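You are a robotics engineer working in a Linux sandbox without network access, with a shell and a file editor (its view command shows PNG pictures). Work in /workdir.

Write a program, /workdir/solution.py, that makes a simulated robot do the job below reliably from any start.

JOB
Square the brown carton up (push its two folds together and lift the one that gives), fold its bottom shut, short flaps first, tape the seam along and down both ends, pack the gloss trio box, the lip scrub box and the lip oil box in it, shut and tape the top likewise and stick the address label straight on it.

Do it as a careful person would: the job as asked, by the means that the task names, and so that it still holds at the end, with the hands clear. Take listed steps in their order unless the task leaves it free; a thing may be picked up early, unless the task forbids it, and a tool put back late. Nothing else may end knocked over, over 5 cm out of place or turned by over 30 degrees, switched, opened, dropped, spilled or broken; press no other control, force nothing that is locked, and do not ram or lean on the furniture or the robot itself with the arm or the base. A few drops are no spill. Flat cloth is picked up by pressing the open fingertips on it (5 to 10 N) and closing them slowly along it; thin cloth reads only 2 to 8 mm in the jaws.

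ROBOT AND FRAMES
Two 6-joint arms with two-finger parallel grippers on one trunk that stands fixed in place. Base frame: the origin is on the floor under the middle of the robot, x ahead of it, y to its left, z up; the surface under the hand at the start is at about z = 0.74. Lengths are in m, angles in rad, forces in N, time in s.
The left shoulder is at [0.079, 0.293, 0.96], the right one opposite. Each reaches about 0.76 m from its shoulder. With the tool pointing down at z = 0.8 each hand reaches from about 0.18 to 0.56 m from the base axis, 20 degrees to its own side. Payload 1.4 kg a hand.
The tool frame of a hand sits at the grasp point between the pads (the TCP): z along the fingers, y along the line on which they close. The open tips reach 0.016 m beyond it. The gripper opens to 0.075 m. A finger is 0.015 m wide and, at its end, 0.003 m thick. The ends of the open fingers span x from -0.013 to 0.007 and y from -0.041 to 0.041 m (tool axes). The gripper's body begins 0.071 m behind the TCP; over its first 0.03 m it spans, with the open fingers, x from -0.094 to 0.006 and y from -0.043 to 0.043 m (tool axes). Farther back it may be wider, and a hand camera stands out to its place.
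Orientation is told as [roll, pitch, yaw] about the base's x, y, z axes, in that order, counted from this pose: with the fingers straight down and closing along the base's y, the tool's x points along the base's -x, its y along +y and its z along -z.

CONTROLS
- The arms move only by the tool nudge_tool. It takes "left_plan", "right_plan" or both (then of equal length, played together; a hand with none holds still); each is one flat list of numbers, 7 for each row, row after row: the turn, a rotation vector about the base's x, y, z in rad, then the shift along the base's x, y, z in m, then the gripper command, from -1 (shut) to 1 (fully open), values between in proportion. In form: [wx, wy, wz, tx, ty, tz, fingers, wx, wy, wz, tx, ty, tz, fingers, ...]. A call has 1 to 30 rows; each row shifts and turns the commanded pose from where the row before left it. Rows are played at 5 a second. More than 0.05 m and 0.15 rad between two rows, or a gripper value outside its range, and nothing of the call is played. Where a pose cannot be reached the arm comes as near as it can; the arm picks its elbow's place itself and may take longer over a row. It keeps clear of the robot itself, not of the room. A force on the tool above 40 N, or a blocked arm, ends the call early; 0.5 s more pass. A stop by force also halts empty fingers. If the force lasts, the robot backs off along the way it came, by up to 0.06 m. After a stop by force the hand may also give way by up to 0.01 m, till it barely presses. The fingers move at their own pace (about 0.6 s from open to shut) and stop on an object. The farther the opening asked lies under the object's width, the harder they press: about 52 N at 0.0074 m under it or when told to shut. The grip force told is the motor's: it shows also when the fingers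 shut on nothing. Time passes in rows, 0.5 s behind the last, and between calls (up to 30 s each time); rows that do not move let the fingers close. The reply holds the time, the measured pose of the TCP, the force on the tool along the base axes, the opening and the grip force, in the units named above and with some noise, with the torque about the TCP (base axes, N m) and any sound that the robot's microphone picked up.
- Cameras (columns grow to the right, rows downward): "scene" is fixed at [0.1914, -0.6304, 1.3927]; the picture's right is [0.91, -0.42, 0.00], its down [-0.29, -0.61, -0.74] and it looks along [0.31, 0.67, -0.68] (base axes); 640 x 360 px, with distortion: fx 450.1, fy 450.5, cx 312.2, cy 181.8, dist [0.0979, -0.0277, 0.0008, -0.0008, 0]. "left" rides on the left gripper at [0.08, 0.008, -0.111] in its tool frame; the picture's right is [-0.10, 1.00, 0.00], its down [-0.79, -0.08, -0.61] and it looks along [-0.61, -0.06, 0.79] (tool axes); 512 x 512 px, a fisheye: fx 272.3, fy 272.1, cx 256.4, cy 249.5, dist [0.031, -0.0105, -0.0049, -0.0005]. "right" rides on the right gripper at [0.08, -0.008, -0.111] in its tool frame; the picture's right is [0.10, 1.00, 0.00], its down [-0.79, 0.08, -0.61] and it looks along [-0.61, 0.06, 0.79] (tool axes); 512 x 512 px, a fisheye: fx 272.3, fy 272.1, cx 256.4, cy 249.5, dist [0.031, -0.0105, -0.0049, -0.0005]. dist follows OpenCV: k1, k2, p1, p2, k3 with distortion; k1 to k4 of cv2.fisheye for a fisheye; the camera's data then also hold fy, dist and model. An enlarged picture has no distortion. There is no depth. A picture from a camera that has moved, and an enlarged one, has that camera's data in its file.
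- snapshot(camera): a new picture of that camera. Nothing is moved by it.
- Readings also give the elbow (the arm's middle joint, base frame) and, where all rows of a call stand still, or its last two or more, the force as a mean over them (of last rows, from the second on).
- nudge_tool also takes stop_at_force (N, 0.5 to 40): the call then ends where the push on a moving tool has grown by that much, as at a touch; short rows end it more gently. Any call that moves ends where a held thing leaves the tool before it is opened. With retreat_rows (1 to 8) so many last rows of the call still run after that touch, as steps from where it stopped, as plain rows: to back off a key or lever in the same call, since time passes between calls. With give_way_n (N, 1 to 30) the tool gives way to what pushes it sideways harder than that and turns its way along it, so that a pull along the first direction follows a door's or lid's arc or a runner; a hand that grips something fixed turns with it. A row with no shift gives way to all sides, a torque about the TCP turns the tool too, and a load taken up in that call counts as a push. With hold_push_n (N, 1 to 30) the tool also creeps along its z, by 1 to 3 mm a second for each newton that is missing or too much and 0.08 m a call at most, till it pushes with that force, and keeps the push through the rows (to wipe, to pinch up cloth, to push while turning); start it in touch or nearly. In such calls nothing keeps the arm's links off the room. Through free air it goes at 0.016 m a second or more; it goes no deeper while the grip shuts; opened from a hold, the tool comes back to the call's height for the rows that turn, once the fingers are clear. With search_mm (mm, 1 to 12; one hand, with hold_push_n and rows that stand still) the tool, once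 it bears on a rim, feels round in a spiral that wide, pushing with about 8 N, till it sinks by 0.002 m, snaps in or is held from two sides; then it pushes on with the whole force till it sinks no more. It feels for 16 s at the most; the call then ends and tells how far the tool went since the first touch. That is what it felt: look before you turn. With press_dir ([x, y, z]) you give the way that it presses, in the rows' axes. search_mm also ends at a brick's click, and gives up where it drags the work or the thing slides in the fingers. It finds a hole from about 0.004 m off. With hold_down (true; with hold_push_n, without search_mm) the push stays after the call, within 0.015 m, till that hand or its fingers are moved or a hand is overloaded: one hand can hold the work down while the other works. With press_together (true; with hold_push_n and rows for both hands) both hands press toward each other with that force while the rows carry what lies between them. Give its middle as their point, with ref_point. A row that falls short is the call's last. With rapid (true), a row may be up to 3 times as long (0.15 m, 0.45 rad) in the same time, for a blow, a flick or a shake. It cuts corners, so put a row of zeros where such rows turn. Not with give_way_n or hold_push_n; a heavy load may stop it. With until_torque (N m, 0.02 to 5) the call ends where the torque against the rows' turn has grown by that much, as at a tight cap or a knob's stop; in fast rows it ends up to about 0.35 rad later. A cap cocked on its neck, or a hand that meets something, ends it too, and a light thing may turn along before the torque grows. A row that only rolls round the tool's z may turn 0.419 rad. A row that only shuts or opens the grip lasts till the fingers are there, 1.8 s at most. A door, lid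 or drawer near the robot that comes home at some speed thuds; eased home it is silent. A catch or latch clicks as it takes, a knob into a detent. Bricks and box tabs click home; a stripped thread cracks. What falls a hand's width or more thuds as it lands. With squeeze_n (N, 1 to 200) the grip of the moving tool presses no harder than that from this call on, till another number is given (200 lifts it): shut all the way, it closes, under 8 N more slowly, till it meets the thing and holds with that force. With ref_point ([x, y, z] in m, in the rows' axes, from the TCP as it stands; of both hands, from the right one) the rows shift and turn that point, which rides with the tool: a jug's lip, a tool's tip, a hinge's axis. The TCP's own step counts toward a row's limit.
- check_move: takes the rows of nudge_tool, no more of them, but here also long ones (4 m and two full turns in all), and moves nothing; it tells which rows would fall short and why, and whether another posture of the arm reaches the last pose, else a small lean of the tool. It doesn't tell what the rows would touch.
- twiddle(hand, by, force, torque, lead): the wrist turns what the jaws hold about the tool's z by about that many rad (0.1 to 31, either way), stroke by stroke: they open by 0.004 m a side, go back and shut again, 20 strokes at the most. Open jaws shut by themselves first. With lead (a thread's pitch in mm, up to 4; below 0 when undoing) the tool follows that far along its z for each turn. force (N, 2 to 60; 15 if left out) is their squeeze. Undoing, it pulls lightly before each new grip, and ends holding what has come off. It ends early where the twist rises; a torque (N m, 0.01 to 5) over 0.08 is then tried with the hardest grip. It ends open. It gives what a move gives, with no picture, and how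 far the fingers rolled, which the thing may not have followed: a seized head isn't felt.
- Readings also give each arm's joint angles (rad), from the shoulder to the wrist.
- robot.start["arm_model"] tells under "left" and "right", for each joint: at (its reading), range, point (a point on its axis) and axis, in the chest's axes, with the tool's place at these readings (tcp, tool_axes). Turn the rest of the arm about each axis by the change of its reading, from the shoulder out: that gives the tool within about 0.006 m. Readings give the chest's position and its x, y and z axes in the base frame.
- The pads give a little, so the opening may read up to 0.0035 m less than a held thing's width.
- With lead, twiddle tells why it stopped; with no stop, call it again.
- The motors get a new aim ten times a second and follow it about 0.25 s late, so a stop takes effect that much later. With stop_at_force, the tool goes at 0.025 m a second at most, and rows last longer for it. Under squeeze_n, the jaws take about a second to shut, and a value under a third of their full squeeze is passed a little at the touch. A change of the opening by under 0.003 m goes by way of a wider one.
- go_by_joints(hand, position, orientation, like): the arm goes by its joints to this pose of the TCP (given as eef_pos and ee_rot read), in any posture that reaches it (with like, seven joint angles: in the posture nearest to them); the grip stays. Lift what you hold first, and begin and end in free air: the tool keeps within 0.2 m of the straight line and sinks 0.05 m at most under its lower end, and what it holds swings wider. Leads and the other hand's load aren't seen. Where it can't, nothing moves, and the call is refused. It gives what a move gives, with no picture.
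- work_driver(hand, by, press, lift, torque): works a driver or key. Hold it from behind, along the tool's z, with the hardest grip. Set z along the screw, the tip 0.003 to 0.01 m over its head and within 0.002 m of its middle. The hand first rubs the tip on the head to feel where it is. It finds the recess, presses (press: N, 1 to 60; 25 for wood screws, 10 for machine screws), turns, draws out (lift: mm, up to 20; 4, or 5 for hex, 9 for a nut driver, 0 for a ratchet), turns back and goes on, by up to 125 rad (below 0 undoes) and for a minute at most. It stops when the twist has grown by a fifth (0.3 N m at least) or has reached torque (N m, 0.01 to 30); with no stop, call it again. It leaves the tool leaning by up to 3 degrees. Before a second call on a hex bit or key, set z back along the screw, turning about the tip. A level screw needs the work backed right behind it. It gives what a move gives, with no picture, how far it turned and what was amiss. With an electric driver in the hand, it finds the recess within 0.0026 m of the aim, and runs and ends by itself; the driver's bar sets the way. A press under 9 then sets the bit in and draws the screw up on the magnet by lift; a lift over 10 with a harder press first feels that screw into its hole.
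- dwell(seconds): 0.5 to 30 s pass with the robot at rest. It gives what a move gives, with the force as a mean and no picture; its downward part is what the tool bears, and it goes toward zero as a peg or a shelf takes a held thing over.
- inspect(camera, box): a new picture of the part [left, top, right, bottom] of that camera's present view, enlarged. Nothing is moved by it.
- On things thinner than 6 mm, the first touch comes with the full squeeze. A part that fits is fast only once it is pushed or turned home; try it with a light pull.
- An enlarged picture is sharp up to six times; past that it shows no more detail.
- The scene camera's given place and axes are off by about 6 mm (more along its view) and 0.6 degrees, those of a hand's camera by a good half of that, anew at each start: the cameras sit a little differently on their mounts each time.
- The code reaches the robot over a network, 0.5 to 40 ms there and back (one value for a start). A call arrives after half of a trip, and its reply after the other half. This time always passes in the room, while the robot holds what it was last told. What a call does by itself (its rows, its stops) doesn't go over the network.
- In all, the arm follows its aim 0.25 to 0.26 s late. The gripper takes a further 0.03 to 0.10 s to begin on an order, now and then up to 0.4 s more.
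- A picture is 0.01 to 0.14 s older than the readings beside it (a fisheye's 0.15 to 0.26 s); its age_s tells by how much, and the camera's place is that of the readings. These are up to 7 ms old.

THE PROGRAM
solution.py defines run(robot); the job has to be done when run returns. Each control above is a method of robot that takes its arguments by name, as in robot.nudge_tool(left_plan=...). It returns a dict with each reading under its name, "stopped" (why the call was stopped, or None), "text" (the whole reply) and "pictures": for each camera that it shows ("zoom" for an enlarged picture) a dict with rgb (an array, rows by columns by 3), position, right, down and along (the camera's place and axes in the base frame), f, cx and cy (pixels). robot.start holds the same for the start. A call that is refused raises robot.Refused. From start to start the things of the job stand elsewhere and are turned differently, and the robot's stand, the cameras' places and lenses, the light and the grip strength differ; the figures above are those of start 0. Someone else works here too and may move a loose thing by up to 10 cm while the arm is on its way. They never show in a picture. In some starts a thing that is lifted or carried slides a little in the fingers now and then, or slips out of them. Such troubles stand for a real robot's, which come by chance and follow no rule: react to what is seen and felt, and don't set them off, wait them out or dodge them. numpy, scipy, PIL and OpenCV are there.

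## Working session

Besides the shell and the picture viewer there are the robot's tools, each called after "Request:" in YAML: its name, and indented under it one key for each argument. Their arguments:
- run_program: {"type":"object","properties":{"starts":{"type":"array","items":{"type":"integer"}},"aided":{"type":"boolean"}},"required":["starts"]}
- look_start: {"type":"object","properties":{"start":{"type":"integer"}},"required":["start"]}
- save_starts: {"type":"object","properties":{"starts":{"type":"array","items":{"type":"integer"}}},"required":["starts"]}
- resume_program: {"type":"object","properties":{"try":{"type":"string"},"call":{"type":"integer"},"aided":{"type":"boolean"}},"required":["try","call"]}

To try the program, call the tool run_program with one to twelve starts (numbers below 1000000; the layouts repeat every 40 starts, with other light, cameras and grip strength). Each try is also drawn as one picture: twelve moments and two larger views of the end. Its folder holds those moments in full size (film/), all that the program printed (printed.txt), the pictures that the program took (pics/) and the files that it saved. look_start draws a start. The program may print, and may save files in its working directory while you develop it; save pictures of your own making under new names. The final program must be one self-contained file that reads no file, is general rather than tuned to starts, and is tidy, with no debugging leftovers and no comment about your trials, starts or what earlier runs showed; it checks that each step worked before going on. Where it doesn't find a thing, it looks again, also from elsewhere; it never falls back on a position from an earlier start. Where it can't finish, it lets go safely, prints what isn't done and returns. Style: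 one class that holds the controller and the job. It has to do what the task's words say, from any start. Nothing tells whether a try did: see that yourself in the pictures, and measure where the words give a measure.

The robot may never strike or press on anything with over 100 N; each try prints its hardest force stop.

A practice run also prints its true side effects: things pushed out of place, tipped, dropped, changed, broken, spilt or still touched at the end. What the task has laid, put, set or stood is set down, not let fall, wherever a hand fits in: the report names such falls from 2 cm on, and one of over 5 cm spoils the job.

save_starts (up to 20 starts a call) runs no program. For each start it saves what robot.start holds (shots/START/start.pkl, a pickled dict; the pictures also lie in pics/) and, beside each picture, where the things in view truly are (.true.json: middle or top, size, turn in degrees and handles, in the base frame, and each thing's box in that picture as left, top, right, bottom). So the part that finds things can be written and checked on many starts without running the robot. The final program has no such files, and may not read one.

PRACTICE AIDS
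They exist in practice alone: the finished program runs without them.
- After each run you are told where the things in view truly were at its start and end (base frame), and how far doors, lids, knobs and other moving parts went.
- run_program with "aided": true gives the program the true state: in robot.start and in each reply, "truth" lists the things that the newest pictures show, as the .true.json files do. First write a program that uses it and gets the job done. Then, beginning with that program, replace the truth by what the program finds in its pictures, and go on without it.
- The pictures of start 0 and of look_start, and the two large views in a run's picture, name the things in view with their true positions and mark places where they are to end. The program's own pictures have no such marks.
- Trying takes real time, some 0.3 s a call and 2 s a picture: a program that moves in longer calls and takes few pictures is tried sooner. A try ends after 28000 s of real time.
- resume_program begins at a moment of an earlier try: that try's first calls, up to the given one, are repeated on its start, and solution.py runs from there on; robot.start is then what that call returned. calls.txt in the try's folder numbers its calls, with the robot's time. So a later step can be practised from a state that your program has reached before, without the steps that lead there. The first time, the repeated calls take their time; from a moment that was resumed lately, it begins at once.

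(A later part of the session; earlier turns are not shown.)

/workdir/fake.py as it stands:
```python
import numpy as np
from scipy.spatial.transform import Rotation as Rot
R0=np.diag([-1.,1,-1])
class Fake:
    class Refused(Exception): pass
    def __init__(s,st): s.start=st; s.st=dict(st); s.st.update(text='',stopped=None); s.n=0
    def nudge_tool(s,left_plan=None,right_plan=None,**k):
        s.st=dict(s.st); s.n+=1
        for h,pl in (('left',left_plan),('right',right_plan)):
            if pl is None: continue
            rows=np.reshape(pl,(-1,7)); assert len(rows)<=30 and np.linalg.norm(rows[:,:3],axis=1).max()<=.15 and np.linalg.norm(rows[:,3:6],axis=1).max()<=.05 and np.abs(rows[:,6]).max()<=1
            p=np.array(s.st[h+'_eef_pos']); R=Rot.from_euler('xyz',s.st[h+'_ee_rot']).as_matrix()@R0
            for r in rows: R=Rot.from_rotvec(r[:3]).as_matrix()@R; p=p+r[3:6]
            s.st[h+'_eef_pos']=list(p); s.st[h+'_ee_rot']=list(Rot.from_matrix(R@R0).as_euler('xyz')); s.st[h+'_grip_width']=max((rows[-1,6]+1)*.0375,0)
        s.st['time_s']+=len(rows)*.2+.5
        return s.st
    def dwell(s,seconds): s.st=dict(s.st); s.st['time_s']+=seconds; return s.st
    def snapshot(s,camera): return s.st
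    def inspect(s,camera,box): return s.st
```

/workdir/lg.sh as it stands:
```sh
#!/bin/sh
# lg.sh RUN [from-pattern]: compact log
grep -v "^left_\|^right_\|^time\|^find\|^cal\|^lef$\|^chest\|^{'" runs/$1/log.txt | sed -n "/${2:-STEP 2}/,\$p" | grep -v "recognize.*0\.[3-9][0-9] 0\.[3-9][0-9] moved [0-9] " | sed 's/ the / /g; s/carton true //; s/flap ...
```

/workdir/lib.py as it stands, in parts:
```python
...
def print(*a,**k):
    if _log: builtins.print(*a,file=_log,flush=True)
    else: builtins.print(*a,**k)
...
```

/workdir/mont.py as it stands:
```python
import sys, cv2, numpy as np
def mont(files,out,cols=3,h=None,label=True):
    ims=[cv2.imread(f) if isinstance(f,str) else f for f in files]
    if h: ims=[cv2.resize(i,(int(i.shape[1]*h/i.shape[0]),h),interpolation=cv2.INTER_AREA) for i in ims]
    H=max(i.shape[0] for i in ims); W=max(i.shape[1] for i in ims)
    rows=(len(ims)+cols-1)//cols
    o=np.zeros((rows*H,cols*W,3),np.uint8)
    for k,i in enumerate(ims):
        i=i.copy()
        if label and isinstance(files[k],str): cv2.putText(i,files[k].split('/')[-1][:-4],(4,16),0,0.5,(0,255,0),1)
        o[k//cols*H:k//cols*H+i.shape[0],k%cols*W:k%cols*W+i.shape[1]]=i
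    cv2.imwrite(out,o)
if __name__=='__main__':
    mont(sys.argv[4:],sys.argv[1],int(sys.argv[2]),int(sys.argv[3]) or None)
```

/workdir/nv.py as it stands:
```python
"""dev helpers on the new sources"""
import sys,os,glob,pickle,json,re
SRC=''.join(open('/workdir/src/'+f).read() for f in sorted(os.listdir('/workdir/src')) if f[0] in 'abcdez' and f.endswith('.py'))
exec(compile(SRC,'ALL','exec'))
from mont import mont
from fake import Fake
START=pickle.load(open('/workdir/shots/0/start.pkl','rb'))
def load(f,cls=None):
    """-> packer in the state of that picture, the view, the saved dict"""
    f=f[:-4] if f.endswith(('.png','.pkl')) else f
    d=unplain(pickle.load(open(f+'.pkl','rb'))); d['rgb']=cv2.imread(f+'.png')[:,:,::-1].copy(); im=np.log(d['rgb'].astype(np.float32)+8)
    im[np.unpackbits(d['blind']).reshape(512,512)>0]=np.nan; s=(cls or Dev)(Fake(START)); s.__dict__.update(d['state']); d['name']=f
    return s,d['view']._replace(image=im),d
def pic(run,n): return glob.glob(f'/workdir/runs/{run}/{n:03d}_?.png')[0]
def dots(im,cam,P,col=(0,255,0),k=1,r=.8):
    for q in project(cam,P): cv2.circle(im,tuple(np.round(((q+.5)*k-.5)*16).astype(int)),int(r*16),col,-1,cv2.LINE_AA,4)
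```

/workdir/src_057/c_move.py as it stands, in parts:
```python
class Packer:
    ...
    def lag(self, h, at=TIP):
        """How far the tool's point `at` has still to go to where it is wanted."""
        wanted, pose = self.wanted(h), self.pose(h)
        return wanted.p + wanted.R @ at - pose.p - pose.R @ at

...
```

```bash
cd /workdir; for r in 227 233 200 205; do echo == $r; grep -n -i 'stopped\|gun\|TROUBLE\|^STEP' runs/057_start$r/log.txt | cut -c1-190 | tail -22; done
```

```text
== 227
44:stopped 394 tape:1947<logged:2264<work:2099 stopped in row 17 (right hand): the held thing left the tool; the comm
45:STOP put:1379<tape:1947 897.2 stopped in row 17 (right hand): the held thing left the tool; the commanded pose is now the measured one
47:TROUBLE a move was stopped (stopped in row 17 (right hand): the held thing left the tool; the commanded pose is now the measured one) ['tape:1947', 'put:1379', 'go:951', 'play:2238', 'pla
49:  #68 recognize tape gun 0.35 0.36 moved 208 err -46,29 -83.9 at 557,-703 -2 locate:1196
50:  #69 recognize tape gun 0.63 0.49 moved 279 err 0,-3 0.4 at 603,-735 82 locate:1196
51:  #70 recognize tape gun 0.62 0.47 moved 7 err -5,-3 0.1 at 597,-735 82 locate:1196
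52:TROUBLE the right hand finds no room for its work ['tape:1941', 'take_gun:1827', 'shift_gun:1815', 'pick:1330', 'choose:881']
55:STEP 7 turn the carton over call 430 t980 real 1777
59:STEP 8 pack the gloss trio box call 467 t1092 real 1911
65:STEP 9 pack the lip scrub box call 509 t1190 real 2011
70:STEP 10 pack the lip oil box call 537 t1247 real 2062
75:STEP 11 fold the top's short flaps call 565 t1306 real 2117
78:STEP 12 fold the top's long flaps call 620 t1437 real 2239
81:STEP 13 tape the top call 666 t1538 real 2336
82:  #106 recognize tape gun 0.71 0.44 moved 8 err 0,-4 0.9 at 602,-736 83 locate:1196
83:TROUBLE the right hand finds no room for its work ['tape:1941', 'take_gun:1827', 'shift_gun:1815', 'pick:1330', 'choose:881']
85:  #109 recognize tape gun 0.60 0.49 moved 7 err -3,-3 -0.5 at 600,-735 82 locate:1196
86:TROUBLE the right hand finds no room for its work ['tape:1941', 'take_gun:1827', 'shift_gun:1815', 'pick:1330', 'choose:881']
88:  #112 recognize tape gun 0.71 0.42 moved 9 err 1,-5 1.0 at 604,-737 83 locate:1196
89:TROUBLE the right hand finds no room for its work ['tape:1941', 'take_gun:1827', 'shift_gun:1815', 'pick:1330', 'choose:881']
91:  #115 recognize tape gun 0.67 0.44 moved 2 err -1,-4 1.1 at 602,-736 83 locate:1196
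92:TROUBLE the right hand finds no room for its work ['tape:1941', 'take_gun:1827', 'shift_gun:1815', 'pick:1330', 'choose:881']
== 233
10:  #25 recognize tape gun 0.62 0.46 moved 6 err -1,1 -0.5 at 533,-558 23 locate:1196
12:STEP 1 make room call 84 t162 real 583
22:STEP 2 square the carton up call 142 t272 real 729
27:STEP 3 stand the carton bottom up call 199 t400 real 885
29:STEP 4 fold the bottom's short flaps call 215 t449 real 965
31:STEP 5 fold the bottom's long flaps call 254 t554 real 1085
34:STEP 6 tape the bottom call 294 t652 real 1216
35:  #52 recognize tape gun 0.62 0.43 moved 3 err -2,0 0.2 at 532,-559 24 locate:1196
36:  #53 recognize tape gun 0.47 0.45 moved 8 err 4,-1 -0.4 at 538,-560 23 pick:1332
37:  #54 recognize tape gun 0.61 0.46 moved 10 err -1,2 -0.3 at 427,-497 44 locate:1196
38:  #55 recognize tape gun 0.54 0.57 moved 5 err 0,-1 -0.9 at 428,-500 44 pick:1332
39:stopped 325 logged:2264<work:2099<run:2275 stopped in row 16 (right hand): the held thing left the tool; the comm
40:STOP tape:1942<logged:2264 732.6 stopped in row 16 (right hand): the held thing left the tool; the commanded pose is now the measured one
42:TROUBLE a move was stopped (stopped in row 16 (right hand): the held thing left the tool; the commanded pose is now the measured one) ['tape:1942', 'go:951', 'play:2238', 'play:803']
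44:  #58 recognize tape gun 0.13 0.18 moved None err ? at 592,-136 -20 locate:1196
45:find tape gun 0.49 198,14 1.9 at 728,-341 82
46:  #67 recognize tape gun 0.61 0.48 moved 21 err -1,2 -0.4 at 734,-336 86 locate:1196
47:TROUBLE the right hand finds no room for its work ['tape:1941', 'take_gun:1827', 'shift_gun:1815', 'pick:1330', 'choose:881']
49:  #70 recognize tape gun 0.63 0.45 moved 3 err -3,3 -0.3 at 732,-335 86 locate:1196
50:TROUBLE the right hand finds no room for its work ['tape:1941', 'take_gun:1827', 'shift_gun:1815', 'pick:1330', 'choose:881']
52:  #73 recognize tape gun 0.63 0.45 moved 6 err -1,-2 -0.3 at 734,-340 86 locate:1196
53:TROUBLE the right hand finds no room for its work ['tape:1941', 'take_gun:1827', 'shift_gun:1815', 'pick:1330', 'choose:881']
== 200
32:  #48 recognize tape gun 0.68 0.47 moved 4 err 3,-1 0.1 at 436,-440 4 locate:1196
33:  #49 recognize tape gun 0.46 0.50 moved 1 err 3,-1 0.2 at 436,-440 4 pick:1332
34:  #50 recognize tape gun 0.65 0.41 moved 13 err -1,1 0.2 at 446,-434 50 locate:1196
35:  #51 recognize tape gun 0.50 0.61 moved 2 err 0,1 0.1 at 447,-434 50 pick:1332
38:STEP 7 turn the carton over call 356 t794 real 1447
42:STEP 8 pack the gloss trio box call 394 t908 real 1617
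48:STEP 9 pack the lip scrub box call 436 t1006 real 1750
53:STEP 10 pack the lip oil box call 464 t1067 real 1820
58:STEP 11 fold the top's short flaps call 492 t1127 real 1885
60:STEP 12 fold the top's long flaps call 532 t1227 real 1968
63:STEP 13 tape the top call 572 t1318 real 2051
64:  #86 recognize tape gun 0.60 0.46 moved 5 err 0,3 0.5 at 447,-430 50 locate:1196
65:  #87 recognize tape gun 0.50 0.56 moved 6 err -1,-1 -0.3 at 446,-434 50 pick:1332
66:stopped 632 tape:1947<logged:2264<work:2099 stopped in row 8 (right hand): the held thing left the tool; the comma
67:STOP put:1379<tape:1947 1441.7 stopped in row 8 (right hand): the held thing left the tool; the commanded pose is now the measured one
69:TROUBLE a move was stopped (stopped in row 8 (right hand): the held thing left the tool; the commanded pose is now the measured one) ['tape:1947', 'put:1379', 'go:951', 'play:2238', 'play
72:STEP 14 put the tape gun back call 648 t1480 real 2234
73:  #93 recognize tape gun 0.49 0.45 moved 81 err -4,2 1.4 at 511,-468 54 locate:1196
74:  #94 recognize tape gun 0.58 0.39 moved 3 err -2,1 1.3 at 513,-469 54 locate:1196
75:  #95 recognize tape gun 0.49 0.48 moved 11 err 4,0 -0.7 at 518,-469 52 pick:1332
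76:  #96 recognize tape gun 0.68 0.51 moved 3 err -3,-2 0.2 at 434,-439 4 locate:1196
77:STEP 15 stick the label on call 671 t1526 real 2277
== 205
40:STEP 7 turn the carton over call 377 t840 real 1555
44:STEP 8 pack the gloss trio box call 415 t950 real 1696
50:STEP 9 pack the lip scrub box call 458 t1053 real 1828
55:STEP 10 pack the lip oil box call 487 t1112 real 1889
60:STEP 11 fold the top's short flaps call 515 t1172 real 1946
63:STEP 12 fold the top's long flaps call 573 t1315 real 2077
66:STEP 13 tape the top call 613 t1406 real 2162
67:  #90 recognize tape gun 0.63 0.45 moved 4 err 2,1 0.6 at 449,-469 46 locate:1196
68:  #91 recognize tape gun 0.51 0.57 moved 5 err 4,-1 0.0 at 451,-471 46 pick:1332
69:stopped 625 logged:2264<work:2099<run:2275 stopped in row 11 (right hand): the held thing left the tool; the comm
70:STOP tape:1942<logged:2264 1435.8 stopped in row 11 (right hand): the held thing left the tool; the commanded pose is now the measured one
72:TROUBLE a move was stopped (stopped in row 11 (right hand): the held thing left the tool; the commanded pose is now the measured one) ['tape:1942', 'go:951', 'play:2238', 'play:803']
74:  #94 recognize tape gun 0.46 0.48 moved 165 err 1,1 -0.2 at 514,-536 48 locate:1196
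75:  #95 recognize tape gun 0.62 0.47 moved 5 err 4,4 0.4 at 516,-533 48 locate:1196
76:  #96 recognize tape gun 0.48 0.56 moved 7 err 5,-2 -0.1 at 517,-539 48 pick:1332
78:  #100 recognize tape gun 0.63 0.48 moved 13 err 0,0 -0.2 at 516,-527 48 locate:1196
79:  #101 recognize tape gun 0.50 0.50 moved 6 err 3,-2 0.5 at 519,-528 48 pick:1332
82:STEP 14 put the tape gun back call 786 t1765 real 2577
83:  #107 recognize tape gun 0.74 0.48 moved 11 err ? at 526,-520 48 locate:1196
84:  #108 recognize tape gun 0.42 0.45 moved 6 err 5,-3 0.4 at 524,-526 48 pick:1332
85:  #109 recognize tape gun 0.50 0.47 moved 7 err 5,4 -0.2 at 426,-469 5 locate:1196
86:STEP 15 stick the label on call 807 t1816 real 2621
```

```bash
cd /workdir; grep -n '^39[0-6] ' runs/057_start227/moves.txt | cut -c1-200; grep -n '^32[1-7] ' runs/057_start233/moves.txt | cut -c1-200;  grep -n '^63[0-3] ' runs/057_start200/moves.txt | cut -c1-200; grep -n '^62[3-6] ' runs/057_start205/moves.txt | cut -c1-200; grep -n 'tape gun' runs/057_start227/log.txt | head -8 | cut -c1-150; grep '^39[3-5]\b' runs/057_start227/calls.txt | cut -c1-300
```

```text
287:390 t879 lay_tape:1925<tape:1946 l:479,-84,987 lag-3,-1,-7 F-8,6,-4 off14/2 w0 q-36,43,53,42,110,-9 bbf=90 rbf=92 bw=92 fbf=90 lbf=96 rw=88 lw=88
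288:391 t884 rest:1004<lay_tape:1927 l:319,276,1013 lag0,1,-3 F4,-2,2 off12/2 w75 q-6,-5,100,70,90,-1 lw=88 lbf=96 bbf=90 fbf=90 bw=92 rbf=92
289:392 t886 lay_tape:1928<tape:1946 r:229,-2,1148 lag-1,1,-2 F-2,-2,-7 off33/6 w22 q75,-33,125,8,113,-31 lbf=96 lw=88 bbf=90 fbf=90 bw=92 rbf=92
290:395 t899 withdraw:2073<work:2099 l:319,274,1013 lag-1,2,-1 F-4,1,-2 off2/0 w75 q-6,-5,100,70,90,-1 lw=88 lbf=96 bw=92 bbf=90
291:396 t900 withdraw:2073<work:2099 r:442,-648,892 lag0,0,0 F1,-3,-1 off0/0 w12 q-49,39,77,47,83,102 lw=88 lbf=96 bw=92 bbf=90
210:321 t717 pick:1342<take_gun:1828 r:404,-540,763 lag3,-3,2 F0,1,2 off13/2 w60 q-46,48,93,40,75,90 lw=88 lbf=93 bbf=51 bw=92 fbf=52 rbf=93
211:322 t719 pick:1343<take_gun:1828 r:406,-542,763 lag2,-1,2 F0,1,4 off14/2 w22 q-46,48,93,40,75,90 lw=88 lbf=93 bbf=51 bw=92 fbf=52 rbf=93
212:323 t722 pick:1347<take_gun:1828 r:410,-544,824 lag-2,1,1 F1,-1,-7 off39/6 w22 q-46,41,90,49,74,90 lw=88 lbf=93 bbf=51 bw=92 fbf=52 rbf=93
213:326 t734 withdraw:2073<work:2099 l:316,278,1009 lag0,1,0 F-2,0,-1 off1/0 w75 q-6,-6,102,70,89,-1 rbf=93 bbf=51 fbf=52 rw=88 lw=88 lbf=93 bw=92
214:327 t736 withdraw:2073<work:2099 r:564,-118,1125 lag0,0,0 F-1,1,0 off1/0 w12 q10,12,95,-6,48,-32 rbf=93 bbf=51 fbf=52 rw=88 lw=88 lbf=93 bw=92
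511:630 t1433 lay_tape:1928<tape:1946 r:229,94,1065 lag1,-1,4 F-1,0,-7 off48/8 w22 q81,-8,127,-14,121,-28 rtf=94 rw=88 btf=90 ftf=90 bw=92 rbf=90 ltf=92 bbf=90
512:633 t1443 withdraw:2073<work:2099 l:318,274,1010 lag0,2,1 F-4,0,-3 off2/0 w75 q-6,-6,102,69,90,0 rtf=94 rw=88 btf=90 bw=92 rbf=90 lw=88 ltf=92 ftf=90
466:623 t1430 pick:1343<take_gun:1828 r:431,-515,764 lag0,0,1 F-1,1,5 off16/2 w22 q-42,46,94,39,75,93 lw=90 rtf=90 btf=49 rw=90 lbf=90 fbf=90 ltf=88 ftf=52
467:624 t1432 pick:1347<take_gun:1828 r:433,-515,824 lag-1,-1,1 F1,0,-7 off41/6 w22 q-42,39,90,50,74,93 lw=90 rtf=90 btf=49 rw=90 ftf=52 ltf=88 lbf=90 bw=90
468:626 t1437 withdraw:2073<work:2099 l:318,278,1010 lag0,1,0 F-3,0,-2 off1/0 w75 q-5,-6,102,69,91,0 rtf=90 lw=90 btf=49 ltf=88 rw=90 ftf=52 bw=90 lbf=90
9:find tape gun 0.58 1,3 -2.0 at 430,-603 12
10:  #25 recognize tape gun 0.64 0.43 moved 13 err 2,-4 -0.1 at 431,-611 14 locate:1196
35:  #59 recognize tape gun 0.63 0.47 moved 2 err 2,-2 -0.1 at 431,-609 14 locate:1196
36:  #60 recognize tape gun 0.57 0.56 moved 5 err -2,-3 -0.2 at 427,-610 14 pick:1332
42:  #63 recognize tape gun 0.59 0.50 moved 19 err -3,-1 -0.7 at 426,-622 14 locate:1196
43:  #64 recognize tape gun 0.58 0.55 moved 2 err -4,-3 -0.6 at 426,-624 14 pick:1332
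49:  #68 recognize tape gun 0.35 0.36 moved 208 err -46,29 -83.9 at 557,-703 -2 locate:1196
50:  #69 recognize tape gun 0.63 0.49 moved 279 err 0,-3 0.4 at 603,-735 82 locate:1196
393 893.4 s nudge_tool
394 897.2 s nudge_tool
395 898.8 s nudge_tool
```

```bash
cd /workdir; grep -l 'left the tool' runs/*/log.txt; ls -d runs/05[0-7]* | sed 's/_.*//' | uniq -c; cat runs/057_start233/printed.txt | cut -c1-250 | head -20; grep -h 'slipped' runs/05*/log.txt | cut -c1-150
```

```text
runs/030_start26/log.txt
runs/051_start42/log.txt
runs/052_start42/log.txt
runs/052_start62/log.txt
runs/053_start82/log.txt
runs/055_start125/log.txt
runs/055_start138/log.txt
runs/056_start170/log.txt
runs/056_start171/log.txt
runs/057_start200/log.txt
runs/057_start205/log.txt
runs/057_start227/log.txt
runs/057_start233/log.txt
      2 runs/051
      6 runs/052
     12 runs/053
      1 runs/054
     12 runs/055
     12 runs/056
     12 runs/057
Trying to tape the bottom: a move was stopped (stopped in row 16 (right hand): the held thing left the tool; the commanded pose is now the measured one).
Trying to tape the bottom: the right hand finds no room for its work.
Trying to tape the bottom: the right hand finds no room for its work.
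Trying to tape the bottom: the right hand finds no room for its work.
Not done: tape the bottom; turn the carton over; pack the gloss trio box; pack the lip scrub box; pack the lip oil box; fold the top's short flaps; fold the top's long flaps; tape the top; put the tape gun back; stick the label on
TROUBLE the tape gun has slipped out of the jaws ['tape:1805', 'take_gun:1698', 'pick:1280', 'check_hold:1292']
```

```bash
cd /workdir; for f in $(grep -l 'left the tool' runs/05*/log.txt); do echo == $f; grep -A7 '^stopped.*left the tool' $f | grep -v '^{\|^STOP' | cut -c1-60,150-330 | head -12; done 2>&1 | cut -c1-260 | grep -v 'carton true' | head -70; grep -B3 -A6 'slipped' runs/05*/log.txt | cut -c1-170
```

```text
== runs/051_start42/log.txt
== runs/052_start42/log.txt
== runs/052_start62/log.txt
== runs/053_start82/log.txt
== runs/055_start125/log.txt
== runs/055_start138/log.txt
== runs/056_start170/log.txt
stopped 496 fetch:1414<pack:1928<logged:2222 stopped in row 
TROUBLE a move was stopped (stopped in row 10 (left hand): t, 'pack:1928', 'fetch:1414', 'pick:1329', 'move:816', 'play:2196', 'play:785']
  #81 recognize lip scrub box 0.74 0.56 moved 5 err 1,2 -0.0
  #82 recognize lip scrub box 0.61 0.46 moved 2 err 3,1 0.1 
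  #83 packed True trio 5,-23,-33 1 scrub -5,-36,0 1
== runs/056_start171/log.txt
stopped 573 withdraw:2037<work:2057<run:2233 stopped in row 
END call 577 t1235 real 1724
== runs/057_start200/log.txt
stopped 632 tape:1947<logged:2264<work:2099 stopped in row 8
TROUBLE a move was stopped (stopped in row 8 (right hand): tut:1379', 'go:951', 'play:2238', 'play:803']
  #92 seam #################################################
STEP 14 put the tape gun back call 648 t1480 real 2234
  #93 recognize tape gun 0.49 0.45 moved 81 err -4,2 1.4 at 
== runs/057_start205/log.txt
stopped 625 logged:2264<work:2099<run:2275 stopped in row 11
TROUBLE a move was stopped (stopped in row 11 (right hand): go:951', 'play:2238', 'play:803']
  #94 recognize tape gun 0.46 0.48 moved 165 err 1,1 -0.2 at
  #95 recognize tape gun 0.62 0.47 moved 5 err 4,4 0.4 at 51
  #96 recognize tape gun 0.48 0.56 moved 7 err 5,-2 -0.1 at 
== runs/057_start227/log.txt
stopped 323 take_gun:1828<tape:1941<logged:2264 stopped in r
TROUBLE a move was stopped (stopped in row 11 (right hand): take_gun:1828', 'pick:1347', 'move:834', 'play:2238', 'play:803']
  #63 recognize tape gun 0.59 0.50 moved 19 err -3,-1 -0.7 a
  #64 recognize tape gun 0.58 0.55 moved 2 err -4,-3 -0.6 at
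stopped 394 tape:1947<logged:2264<work:2099 stopped in row 1
TROUBLE a move was stopped (stopped in row 17 (right hand): put:1379', 'go:951', 'play:2238', 'play:803']
  #68 recognize tape gun 0.35 0.36 moved 208 err -46,29 -83.
  #69 recognize tape gun 0.63 0.49 moved 279 err 0,-3 0.4 at
  #70 recognize tape gun 0.62 0.47 moved 7 err -5,-3 0.1 at 
== runs/057_start233/log.txt
stopped 325 logged:2264<work:2099<run:2275 stopped in row 16
TROUBLE a move was stopped (stopped in row 16 (right hand): go:951', 'play:2238', 'play:803']
  #58 recognize tape gun 0.13 0.18 moved None err ? at 592,-
find tape gun 0.49 198,14 1.9 at 728,-341 82
  #67 recognize tape gun 0.61 0.48 moved 21 err -1,2 -0.4 at
runs/055_start125/log.txt-STEP 13 tape the top call 799 t1750 real 2157
runs/055_start125/log.txt-  #113 recognize tape gun 0.70 0.44 moved 6 err 5,3 1.0 at 499,-496 55 locate:1160
runs/055_start125/log.txt-  #114 recognize tape gun 0.50 0.52 moved 2 err 4,3 0.8 at 498,-496 55 pick:1264
runs/055_start125/log.txt:TROUBLE the tape gun has slipped out of the jaws ['tape:1805', 'take_gun:1698', 'pick:1280', 'check_hold:1292']
runs/055_start125/log.txt-STOP withdraw:1927<work:1953 1775.3 stopped in row 1 (right hand): the held thing left the tool; the commanded pose is now the measured one
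runs/055_start125/log.txt-{'left': ['-5,-6,103,69,90,0', '-5,-6,103,69,90,0']} {'left': '-5,-6,103,69,90,0', 'right': '-40,56,56,67,72,86'}
runs/055_start125/log.txt-  #116 carton true 413,-94,793 u83,-56,0 skew -2 flaps 94,92,49,52/90,90,90,90 | guess off 1,-1,1 0,0,0 | fit 0.60/6 err 3,0,1 0,0,-1 0 2,-3,1,1
runs/055_start125/log.txt-  #117 recognize tape gun 0.58 0.42 moved 27 err 1,0 2.7 at 499,-516 56 locate:1160
runs/055_start125/log.txt-  #118 recognize tape gun 0.44 0.48 moved 8 err 2,-1 0.1 at 499,-516 54 pick:1264
runs/055_start125/log.txt-  #121 carton true 412,-94,792 u83,-56,0 skew -2 flaps 94,92,90,90/90,90,90,90 | guess off 4,0,1 0,0,-1 | fit 0.49/1 err 4,-1,1 0,0,0 -0 -4,-2,-
```

```bash
cd /workdir; for f in $(grep -l 'left the tool' runs/05*/log.txt); do echo == $f; grep '^STOP.*left the tool' $f | cut -c1-90; done; for r in 057_start227 057_start233 057_start200 057_start205; do python3 - <<E
import re
L=[l for l in open('runs/$r/moves.txt')]
w=[(l.split()[0],l.split()[1],l.split()[2][:22],re.search(r'r:.*? w(\d+)',l).group(1)) for l in L if re.search(r'r:.*? w(2\d|1\d) ',l)]
print('$r',len(w), sorted(set(x[3] for x in w)))
E
done; ls runs/057_start227 | grep -v '^[0-9]' | head -30
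```

```text
== runs/051_start42/log.txt
== runs/052_start42/log.txt
== runs/052_start62/log.txt
== runs/053_start82/log.txt
== runs/055_start125/log.txt
STOP put:1311<tape:1811 896.6 stopped in row 12 (right hand): the held thing left the tool
STOP withdraw:1927<work:1953 1775.3 stopped in row 1 (right hand): the held thing left the
== runs/055_start138/log.txt
STOP pick:1279<shift_gun:1685 812.2 stopped in row 11 (right hand): the held thing left th
== runs/056_start170/log.txt
STOP pick:1329<fetch:1414 1110.9 stopped in row 10 (left hand): the held thing left the to
== runs/056_start171/log.txt
STOP put:1361<withdraw:2037 1226.3 stopped in row 12 (right hand): the held thing left the
== runs/057_start200/log.txt
STOP put:1379<tape:1947 1441.7 stopped in row 8 (right hand): the held thing left the tool
== runs/057_start205/log.txt
STOP tape:1942<logged:2264 1435.8 stopped in row 11 (right hand): the held thing left the 
== runs/057_start227/log.txt
STOP pick:1347<take_gun:1828 742.1 stopped in row 11 (right hand): the held thing left the
STOP put:1379<tape:1947 897.2 stopped in row 17 (right hand): the held thing left the tool
== runs/057_start233/log.txt
STOP tape:1942<logged:2264 732.6 stopped in row 16 (right hand): the held thing left the t
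057_start227 43 ['12', '22', '26']
057_start233 9 ['12', '22']
057_start200 93 ['12', '22']
057_start205 140 ['12', '22', '26']
calls.txt
film
film.png
log.txt
moves.txt
pics
printed.txt
solution.py
step0.pkl
step1.pkl
step10.pkl
step11.pkl
step12.pkl
step13.pkl
step2.pkl
step3.pkl
step4.pkl
step5.pkl
step6.pkl
step7.pkl
step8.pkl
step9.pkl
```

```bash
cd /workdir; for r in runs/057_*; do echo -n "$r "; awk '/^STEP 2/{f=1} /^STEP 3/{f=0} f' $r/moves.txt | grep ' square:' | tail -4 | sed -E 's/^[0-9]+ (t[0-9]+) square:[0-9]+[^ ]* /\1 /; s/ off[^ ]* w[0-9]+ q[^ ]*//g' | python3 -c "
import sys,re
for l in sys.stdin:
    m=re.search(r'rw=(\d+)',l) or re.search(r'lw=(\d+)',l); g=re.search(r'r:\S+ lag(\S+)',l)
    print(l.split()[0], m and m.group(1), g and g.group(1), end=' | ')
print()"; grep 'carton true' $r/log.txt | head -1 | grep -o 'skew [-0-9]*'; done
```

```text
runs/057_start200 t313 110 -5,-18,5 | t317 108 None | t320 135 -4,16,-11 | t332 92 -2,2,1 | 
skew -2
runs/057_start201 t320 107 -5,-19,7 | t323 106 None | t326 135 -7,12,-6 | t338 84 0,2,0 | 
skew 6
runs/057_start205 t350 111 0,-14,13 | t354 109 None | t357 133 6,5,15 | t369 90 2,-1,2 | 
skew 0
runs/057_start212 t434 None 2,-5,-2 | t496 None 5,-2,-2 | t497 None 2,-2,-3 | t499 None 3,-6,-2 | 
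skew 87
runs/057_start217 t281 111 0,-14,14 | t285 108 None | t288 131 6,-4,20 | t300 85 1,0,0 | 
skew 5
runs/057_start218 t461 111 1,-15,13 | t464 108 None | t468 130 9,-5,17 | t479 84 1,0,2 | 
skew 6
runs/057_start219 t322 108 -5,-15,4 | t326 107 None | t329 135 -8,16,-10 | t341 83 -2,4,-2 | 
skew 88
runs/057_start220 t338 109 -2,-16,6 | t341 108 None | t344 135 -1,17,-9 | t356 80 0,0,-1 | 
skew 10
runs/057_start222 t311 107 -5,-18,2 | t314 106 None | t318 135 -2,11,-12 | t329 92 -3,1,-3 | 
skew -2
runs/057_start227 t372 110 -2,-14,10 | t376 108 None | t379 130 1,-4,16 | t391 84 1,0,0 | 
skew 6
runs/057_start233 t374 109 -3,-14,5 | t377 107 None | t380 135 -9,17,-9 | t392 84 -3,2,-1 | 
skew 6
runs/057_start239 t312 106 -4,-13,2 | t316 104 None | t319 135 3,28,-13 | t331 84 0,3,0 | 
skew 6
```

```bash
cd /workdir; awk '/^STEP 2/{f=1} /^STEP 4/{f=0} f' runs/057_start220/moves.txt | grep 'square\|STEP' | tail -22 | sed -E 's/ off[^ ]* w[0-9]+ q[^ ]*//g; s/<[a-z_]*:[0-9]*//' | cut -c1-170; for r in runs/05[3567]_*; do n=${r##*start}; echo "$((n%40)) $n $(grep 'carton true' $r/log.txt | head -1 | grep -o 'skew [-0-9]*')"; done | sort -n | tr '\n' ';'
```

```text
153 t326 squeeze:1515 l:384,32,755 lag8,-2,-1 F-2,17,10 r:403,-362,755 lag2,-7,-1 F-4,-13,1 bw=178
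154 t328 squeeze:1515 l:384,32,755 lag8,-1,-2 F-3,17,8 r:412,-354,817 lag-8,-2,-3 F2,-16,0 bw=178
155 t329 squeeze:1515 l:384,30,756 lag8,1,-2 F-1,23,6 r:413,-351,819 lag-9,-5,-5 F2,-22,1 bw=178
156 t330 squeeze:1515 l:385,27,757 lag7,3,-3 F-2,25,1 r:413,-340,827 lag-9,-17,-13 F1,-22,6 lw=29 rw=29 bw=151
157 t332 squeeze:1515 l:385,33,756 lag7,-2,-2 F4,6,-2 r:412,-308,874 lag-9,-12,-6 F1,-8,1 lw=50 rw=50 bw=130
158 t335 squeeze:1515 l:390,31,755 lag1,1,-3 F3,2,-3 r:407,-231,912 lag-7,-15,-2 F-4,-4,2 lw=83 rw=83 bw=97
159 t337 squeeze:1515 l:388,31,752 lag3,3,-1 F1,2,1 r:403,-180,912 lag-4,-16,3 F-5,-4,-1 lw=102 rw=102 bw=78
160 t338 square:1545 l:386,27,758 lag6,8,-8 F-2,2,-1 r:401,-169,908 lag-2,-16,6 F-5,-2,5 lw=109 rw=109 bw=71
161 t341 square:1546 l:387,150,944 lag1,1,-1 F0,-2,-3 rw=108 bw=72 lw=108
162 t344 square:1547 r:397,-99,868 lag-1,17,-9 F-3,-10,12 rw=135 bw=45 lw=135
164 t356 square:1549 r:401,-262,959 lag0,0,-1 F-1,2,-3 rw=80 bw=100 lw=80
STEP 3 stand the carton bottom up call 170 t365 real 834
171 t375 meet:965 l:402,40,793 lag3,-1,0 F1,1,3 lw=80 bw=100 rw=80
172 t377 meet:965 r:395,-258,950 lag2,0,1 F-6,0,-1 lw=80 rw=80 bw=100
173 t380 square:1523 l:397,39,752 lag8,-4,0 F-1,4,7 r:397,-256,911 lag0,0,0 F-1,0,2 lw=80 rw=80 bw=100
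174 t381 square:1526 r:396,-256,912 lag1,1,0 F-3,-2,-2 lw=80 rw=80 bw=100
175 t383 square:1528 r:397,-224,915 lag1,-3,-3 F-5,-4,0 lw=88 rw=88 bw=92
176 t384 squeeze:1515 l:403,28,757 lag2,8,-5 F2,1,2 r:398,-180,910 lag1,-14,3 F-4,-4,2 lw=104 rw=104 bw=76
177 t386 square:1545 l:401,24,763 lag4,13,-12 F0,1,0 r:397,-169,905 lag2,-14,7 F-4,-3,4 lw=111 rw=111 bw=69
178 t389 square:1546 l:408,150,947 lag0,2,-2 F-1,1,-3 rw=113 bw=67 lw=113
179 t392 square:1547 r:402,-92,868 lag-1,11,-11 F-5,-8,11 rw=135 bw=45 lw=135
181 t404 square:1549 r:396,-260,955 lag1,0,1 F0,1,-2 rw=82 bw=98 lw=82
0 120 skew -7;0 200 skew -2;0 80 skew -5;1 121 skew -88;1 201 skew 6;1 81 skew -5;2 162 skew -5;2 82 skew -5;3 123 skew -88;4 164 skew -6;4 84 skew -6;5 125 skew 2;5 205 skew 0;5 85 skew 2;7 167 skew -10;7 87 skew -7;8 168 skew -88;8 88 skew -7;10 170 skew -88;10 90 skew -9;11 171 skew 1;11 91 skew -4;12 132 skew -6;12 212 skew 87;12 92 skew -9;13 133 skew 2;14 174 skew -7;14 94 skew -8;15 135 skew -8;16 176 skew -4;17 137 skew -7;17 217 skew 5;17 97 ;18 138 skew -6;18 218 skew 6;19 139 skew 2;19 219 skew 88;20 140 skew -7;20 220 skew 10;21 181 skew -7;22 142 skew -7;22 222 skew -2;23 183 skew -9;24 184 skew -3;25 185 ;27 227 skew 6;33 233 skew 6;39 239 skew 6;
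```

```bash
cd /workdir; ./lg.sh 057_start219 "STEP 2" 170 | head -40; ./lg.sh 057_start217 "STEP 9" 150 | head -30; cat t52.py
```

```text
S2 93 t184
  #31 recognize flat carton 0.80 0.28 moved 3 err -1,1 -0.4 at 408,-216 -84 locate:1196
  #33 recognize flat carton 0.75 0.28 moved 6 err -1,1 0.3 at 362,-145 -90 locate:1196
TROUBLE neither fold gives ['square:1538']
  #35 367,-138,746 u0,-100,0 skew 88 0,0,0,0/0,0,0,0 | guess off -5,-8,0 0,0,0 | fit 0.48/6 err -1,0,1 0,0,-1 -1 4,1,-2,1 work:2099
  #39 373,-66,823 u0,-100,0 skew 7 0,0,0,0/0,1,0,0 | guess off -6,19,1 0,0,0 | fit 0.46/4 err 0,1,0 0,0,0 -1 -2,2,3,2 square:1553
S3 167 t351
  #43 392,-70,811 u-12,-99,0 skew 33 -2,0,2,1/0,1,0,0 | guess off -12,0,59 6,90,5 | fit 0.50/28 err 2,2,3 0,0,1 0 1,1,-1,-4 lead_carton:1589
  #47 314,-24,818 u2,-100,0 skew 22 -1,0,0,1/0,-1,0,0 | guess off 66,-46,52 -1,90,-1 | fit 0.52/28 err 5,2,0 0,0,0 -0 0,1,-1,0 lead_carton:1589
SHORT 219 lead_carton:1577<place_carton:1597<stand_up:1603 right row 10 (row 10: arm would meet robot's body; short by 0.018 m and 0.07 rad)
SHORT 220 lead_carton:1577<place_carton:1597<stand_up:1603 right row 1 (row 1: arm would meet robot's body; short by 0.021 m and 0.087 rad)
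SHORT 221 lead_carton:1577<place_carton:1597<stand_up:1603 right row 1 (row 1: arm would meet robot's body; short by 0.03 m and 0.122 rad)
SHORT 222 lead_carton:1577<place_carton:1597<stand_up:1603 right row 1 (row 1: arm would meet robot's body; short by 0.024 m and 0.122 rad)
SHORT 223 lead_carton:1577<place_carton:1597<stand_up:1603 right row 1 (row 1: arm would meet robot's body; short by 0.026 m and 0.14 rad)
SHORT 224 lead_carton:1577<place_carton:1597<stand_up:1603 right row 1 (row 1: arm would meet robot's body; short by 0.023 m and 0.14 rad)
SHORT 225 lead_carton:1577<place_carton:1597<stand_up:1603 right row 1 (row 1: arm would meet robot's body; short by 0.02 m and 0.14 rad)
SHORT 226 lead_carton:1577<place_carton:1597<stand_up:1603 right row 1 (row 1: arm would meet robot's body; short by 0.017 m and 0.14 rad)
SHORT 227 lead_carton:1577<place_carton:1597<stand_up:1603 right row 1 (row 1: arm would meet robot's body; short by 0.016 m and 0.14 rad)
STOP arrive:969<lead_carton:1577 536.1 None
TROUBLE an arm cannot follow its way ['stand_up:1603', 'place_carton:1597', 'lead_carton:1577', 'arrive:969', 'go:951', 'play:2238', 'play:809']
SHORT 229 work:2099<run:2275<<module>:74 right row 1 (row 1: arm would meet robot's body; short by 0.008 m and 0.035 rad)
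TROUBLE right arm cannot reach a place on its way ['stand_up:1602', 'square:1547', 'move:830']
  #57 340,22,821 u1,-100,0 skew 14 -1,0,1,1/0,1,0,0 | guess off -31,7,-24 0,0,-12 | fit 0.49/36 err 1,34,12 0,0,0 26 2,41,-5,3 work:2099
TROUBLE right arm cannot reach a place on its way ['stand_up:1602', 'square:1547', 'move:830']
  #59 352,73,821 u5,-100,0 skew 14 -1,0,1,1/0,1,0,0 | guess off -11,-17,12 0,0,-2 | fit 0.44/30 err -2,15,-2 0,0,0 10 -3,10,-4,-3 work:2099
stopped 310 stand_up:1602<logged:2264<work:2099 stopped in row 8 (left hand): arm was blocked; commanded pose 
STOP square:1546<stand_up:1602 841.1 stopped in row 8 (left hand): arm was blocked; commanded pose is now measured one
TROUBLE a move was stopped (stopped in row 8 (left hand): arm was blocked; commanded pose is now measured one) ['stand_up:1602', 'square:1546', 'move:834', 'play:2238', '
  #61 361,65,822 u6,-100,0 skew 11 -1,0,1,1/0,1,0,0 | guess off -11,24,-3 0,0,0 | fit 0.49/6 err 2,12,-1 0,0,0 7 -2,6,-4,-3 work:2099
END call 325 t880
S9 436 t1023
TROUBLE lip scrub box does not come within reach ['<lambda>:2061', 'pack:1960', 'fetch:1434']
  #83 405,34,793 u2,-100,0 skew -2 0,1,-14,-14/90,90,90,90 | guess off 3,-1,3 0,0,0 | fit 0.52/6 err 5,0,3 0,0,0 -0 -2,-1,-1,-1 work:2099
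  #88 packed True trio 10,-17,-33 -0 scrub 3,-30,0 1 oil -216,60,-37 44
  #90 399,34,793 u1,-100,0 skew -2 0,1,-14,-14/90,90,90,90 | guess off 11,1,3 0,0,0 | fit 0.57/1 err 4,0,3 0,0,0 0 -1,0,-2,0 pack:1992
S10 588 t1335
  #93 packed True trio 11,-18,-33 -1 scrub 3,-32,0 -0 oil -9,38,-30 -1
  #95 400,28,793 u4,-100,0 skew -2 0,-2,-14,-14/90,90,90,90 | guess off 3,6,3 0,0,-1 | fit 0.56/1 err 5,2,3 0,0,0 -0 -1,1,0,-1 pack:1992
S11 616 t1394
  #97 417,-6,793 u2,-100,0 skew -2 0,-1,-14,-15/90,90,90,90 | guess off 3,-4,3 0,0,-1 | fit 0.57/3 err 5,1,3 0,0,0 0 -1,0,-1,0 lead_carton:1589
  #99 419,-6,793 u0,-100,0 skew -2 90,90,-14,-15/90,90,90,90 | guess off 4,1,3 0,0,1 | fit 0.58/1 err 3,0,3 0,0,0 -0 2,1,-2,0 fold_short_flaps:1795
S12 671 t1522
  #101 449,-126,793 u84,-55,0 skew -2 89,89,-14,-15/90,90,90,90 | guess off 1,6,3 0,0,1 | fit 0.59/3 err 1,1,3 0,0,0 0 0,0,-2,0 lead_carton:1589
  #103 451,-128,793 u83,-56,0 skew -2 89,89,50,49/90,90,90,90 | guess off -1,3,3 0,0,1 | fit 0.61/1 err 2,-2,3 0,0,0 -1 -1,1,0,0 fold_long_flaps:1808
S13 714 t1624
  #108 452,-129,792 u83,-55,0 skew -2 90,90,90,90/90,90,90,90 | guess off 1,-1,4 0,0,-1 | fit 0.49/2 err 2,0,4 0,0,0 -1 0,0,0,2 tape:1948
  #110 seam ###########################################################
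S14 789 t1774
  #111 recognize tape gun 0.57 0.43 moved 16 err ? at 434,-506 37 locate:1196
  #113 recognize tape gun 0.69 0.43 moved 11 err 1,1 -0.8 at 510,-571 10 locate:1196
S15 809 t1818
END call 842 t1909
from nv import *
s=Dev(Fake(START)); s.mount={}
AL=eval(os.environ.get('AL','(0,-.045,.045)')); LE=eval(os.environ.get('LE','(0,-15,15,-30,30,-45,45,-60,60)')); TI=eval(os.environ.get('TI','(20,30,40)'))
def pinches():
    return [Way(vec(a,.0815,.112),frame_zy(mix(-EZ,EX,l),EY*f),.4) for a,l,f in product(AL,LE,(1,-1))]
for yaw in (-90,-100):
  print('yaw',yaw,' y=',*[f'{y:7.2f}' for y in np.arange(.02,-.19,-.04)])
  for x in (.33,.35,.37,.39,.41,.44):
    row=[]
    for y in np.arange(.02,-.19,-.04):
        start=settled(Carton(vec(x,y,0),yawed(yaw)@np.c_[EX,EZ,-EY],0,np.zeros((2,4)))); s.set_carton(start)
        goal=settled(start._replace(c=vec(.38,-.02,0),R=yawed(-90))); paths=[]
        for tilt in TI:
            tilts=[tipped(start,tilt*k) for k in (0,.5,1)]; stages=[settled(between(tilts[-1],goal,k)) for k in np.linspace(0,1,6)]
            for grasp in pinches():
                first,*up=[on(st,grasp)._replace(R=tilts[-1].R@grasp.R) for st in tilts]
                paths.append([shifted(first,start.R[:,2]*.032),first,*up,*[on(st,grasp,.01) for st in stages],on(goal,grasp,.05)])
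        sc=np.array([np.minimum(s.rate(h,[w[:2] for w in paths],('arm',),.006),s.rate(h,paths,('carton','arm'))) for h in HANDS])
        k,i=np.unravel_index(sc.argmax(),sc.shape); t,a,l,f=list(product(TI,AL,LE,(1,-1)))[i]
        row.append(f"{'lr'[k]}{sc.max():5.2f}({t},{a*100:.0f},{l})")
    print(f'x={x}',*row)
```

```bash
cd /workdir; awk '/^STEP 9/{f=1} /^STEP 10/{f=0} f' runs/057_start217/log.txt | grep recognize | cut -c1-120 | head -20; grep -h 'recognize label feeder\|find label' runs/057_start217/log.txt | cut -c1-120; cat ed.py
```

```text
  #70 recognize lip scrub box 0.53 0.44 moved 5 err 0,-4 0.4 at 611,213 -136 locate:1196
  #71 recognize lip scrub box 0.53 0.63 moved 3 err 2,-2 0.1 at 613,215 -137 pick:1332
  #72 recognize lip scrub box 0.54 0.56 moved 6 err 0,0 0.8 at 374,210 -86 locate:1196
  #73 recognize lip scrub box 0.38 0.56 moved 5 err 0,-5 0.1 at 375,205 -87 pick:1332
  #74 recognize lip scrub box 0.62 0.47 moved 6 err 0,0 0.4 at 374,210 5 locate:1196
  #75 recognize lip scrub box 0.41 0.62 moved 4 err 1,-4 0.1 at 375,206 4 pick:1332
  #76 recognize lip scrub box 0.44 0.66 moved 2 err 2,-4 -0.6 at 379,210 4 locate:1196
  #77 recognize lip scrub box 0.33 0.62 moved 2 err 2,-3 -0.1 at 379,212 4 pick:1332
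  #78 recognize lip scrub box 0.58 0.62 moved 4 err 1,-3 -0.6 at 377,209 4 locate:1196
  #79 recognize lip scrub box 0.39 0.62 moved 1 err 1,-2 0.2 at 377,210 4 pick:1332
  #80 recognize lip scrub box 0.46 0.59 moved 4 err 0,-3 -0.6 at 377,209 4 locate:1196
  #81 recognize lip scrub box 0.34 0.60 moved 2 err 1,-3 -0.3 at 378,209 4 pick:1332
  #84 recognize lip scrub box 0.57 0.58 moved 4 err 1,-1 0.7 at 376,210 4 locate:1196
  #85 recognize lip scrub box 0.40 0.62 moved 3 err 2,-4 0.1 at 376,207 3 pick:1332
  #86 recognize lip scrub box 0.67 0.55 moved 4 err 1,-1 -0.0 at 387,358 100 locate:1196
  #87 recognize lip scrub box 0.57 0.60 moved 1 err 1,0 -0.0 at 386,358 100 pick:1332
find label feeder 0.27 -6,0 -0.3 at 697,87 -86
  #26 recognize label feeder 0.43 0.52 moved 9 err 1,-3 -0.5 at 704,84 -86 locate:1196
  #114 recognize label feeder 0.42 0.55 moved 4 err 3,0 -0.2 at 706,87 -86 locate:1196
def sub(f, a, b, n=1):
    f='/workdir/src/'+{'a':'a_base','v':'ba_vision','t':'bb_things','m':'c_move','s':'d_see','j':'e_job','z':'z_dev'}[f]+'.py'
    s=open(f).read(); assert s.count(a)>=1, (f,a); assert n==0 or s.count(a)==1, ('many',f,a); open(f,'w').write(s.replace(a,b))
def cut(f, a, b, new):
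    """replace from the start of a up to (not including) b"""
    f='/workdir/src/'+{'a':'a_base','v':'ba_vision','t':'bb_things','m':'c_move','s':'d_see','j':'e_job','z':'z_dev'}[f]+'.py'
    s=open(f).read(); assert s.count(a)==1,(a,s.count(a)); i=s.index(a); k=s.index(b,i+1); open(f,'w').write(s[:i]+new+s[k:])
```

```bash
cd /workdir; for f in runs/05[3567]_*/log.txt; do grep 'packed.*scrub' $f | grep -v 'scrub -\?[0-9][0-9][0-9]' | head -1 | sed "s|^|${f:5:12} |" | cut -c1-110; done; cat nv.py | head -30
```

```text
053_start81/   #87 packed True trio -3,-27,-33 0 scrub -4,-27,0 1 oil -355,148,-37 -8
053_start84/   #91 packed True trio -3,-26,-33 1 scrub 4,-27,0 2 oil -249,78,-38 1
053_start87/   #86 packed True trio 9,-20,-33 -1 scrub 5,-27,0 3 oil -299,61,-38 1
053_start88/   #82 packed True trio 0,-24,-33 0 scrub 0,-25,0 2 oil -166,-89,-37 -1
053_start91/   #98 packed True trio 3,-25,-33 -0 scrub 4,-24,0 4 oil -219,-77,-37 -36
055_start120   #74 packed True trio 4,-20,-33 -2 scrub -4,-32,0 0 oil -375,-37,-38 13
055_start121   #102 packed True trio -1,-27,-33 -0 scrub -1,-29,0 1 oil -355,160,-37 -9
055_start125   #99 packed True trio 1,-25,-33 1 scrub 0,-24,0 5 oil -357,-52,-37 15
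055_start133   #76 packed True trio 0,-26,-33 -1 scrub -2,-35,0 0 oil -352,-71,-38 -39
055_start135   #99 packed True trio 7,-18,-33 -2 scrub -3,-29,0 0 oil -274,-64,-38 37
055_start137   #74 packed True trio 7,-22,-33 0 scrub -4,-35,0 0 oil -225,55,-38 -45
055_start140   #68 packed True trio 10,-21,-33 -1 scrub 2,-24,0 2 oil -328,-57,-37 7
056_start162   #80 packed True trio 0,-17,-33 -3 scrub -4,-28,0 0 oil -365,-23,-38 10
056_start164   #74 packed True trio -4,-24,-33 -0 scrub 1,-31,0 1 oil -248,69,-37 -1
056_start167   #73 packed True trio 5,-19,-33 -0 scrub 3,-30,0 2 oil -222,-94,-37 28
056_start168   #80 packed True trio 2,-23,-33 0 scrub -2,-28,0 0 oil -156,-105,-37 -1
056_start170   #83 packed True trio 5,-23,-33 1 scrub -5,-36,0 1
056_start174   #76 packed True trio 3,-20,-33 -1 scrub -3,-30,0 1 oil -237,-16,-37 -41
056_start181   #77 packed True trio 6,-14,-33 -3 scrub -1,-31,0 0 oil -250,-18,-38 -11
056_start183   #79 packed True trio 7,-20,-33 0 scrub -4,-31,0 2 oil -375,-11,-37 -9
056_start184   #77 packed True trio 9,-21,-33 -1 scrub 1,-29,0 3 oil -353,-37,-37 11
057_start200   #72 packed True trio -1,-23,-33 1 scrub -2,-31,0 1 oil -363,-34,-37 14
057_start201   #74 packed True trio -2,-25,-33 1 scrub -2,-32,0 -0 oil -353,142,-37 -8
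057_start205   #74 packed True trio 11,-12,-33 -3 scrub 2,-30,0 0 oil -360,-12,-38 8
057_start217   #88 packed True trio 10,-17,-33 -0 scrub 3,-30,0 1 oil -216,60,-37 44
057_start218   #97 packed True trio 6,-19,-33 -1 scrub -1,-32,0 1 oil -270,314,-37 18
057_start220   #84 packed True trio 14,-17,-33 -3 scrub 7,-28,0 2 oil -345,-42,-38 8
057_start222   #70 packed True trio 6,-20,-33 -1 scrub 0,-31,0 1 oil -355,-28,-37 10
057_start227   #90 packed True trio 6,-24,-33 -1 scrub 0,-34,0 0 oil -365,-31,-37 -10
057_start239   #76 packed True trio 6,-20,-33 -1 scrub -9,-29,0 1 oil -228,234,-37 27
"""dev helpers on the new sources"""
import sys,os,glob,pickle,json,re
SRC=''.join(open('/workdir/src/'+f).read() for f in sorted(os.listdir('/workdir/src')) if f[0] in 'abcdez' and f.endswith('.py'))
exec(compile(SRC,'ALL','exec'))
from mont import mont
from fake import Fake
START=pickle.load(open('/workdir/shots/0/start.pkl','rb'))
def load(f,cls=None):
    """-> packer in the state of that picture, the view, the saved dict"""
    f=f[:-4] if f.endswith(('.png','.pkl')) else f
    d=unplain(pickle.load(open(f+'.pkl','rb'))); d['rgb']=cv2.imread(f+'.png')[:,:,::-1].copy(); im=np.log(d['rgb'].astype(np.float32)+8)
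    im[np.unpackbits(d['blind']).reshape(512,512)>0]=np.nan; s=(cls or Dev)(Fake(START)); s.__dict__.update(d['state']); d['name']=f
    return s,d['view']._replace(image=im),d
def pic(run,n): return glob.glob(f'/workdir/runs/{run}/{n:03d}_?.png')[0]
def dots(im,cam,P,col=(0,255,0),k=1,r=.8):
    for q in project(cam,P): cv2.circle(im,tuple(np.round(((q+.5)*k-.5)*16).astype(int)),int(r*16),col,-1,cv2.LINE_AA,4)
```

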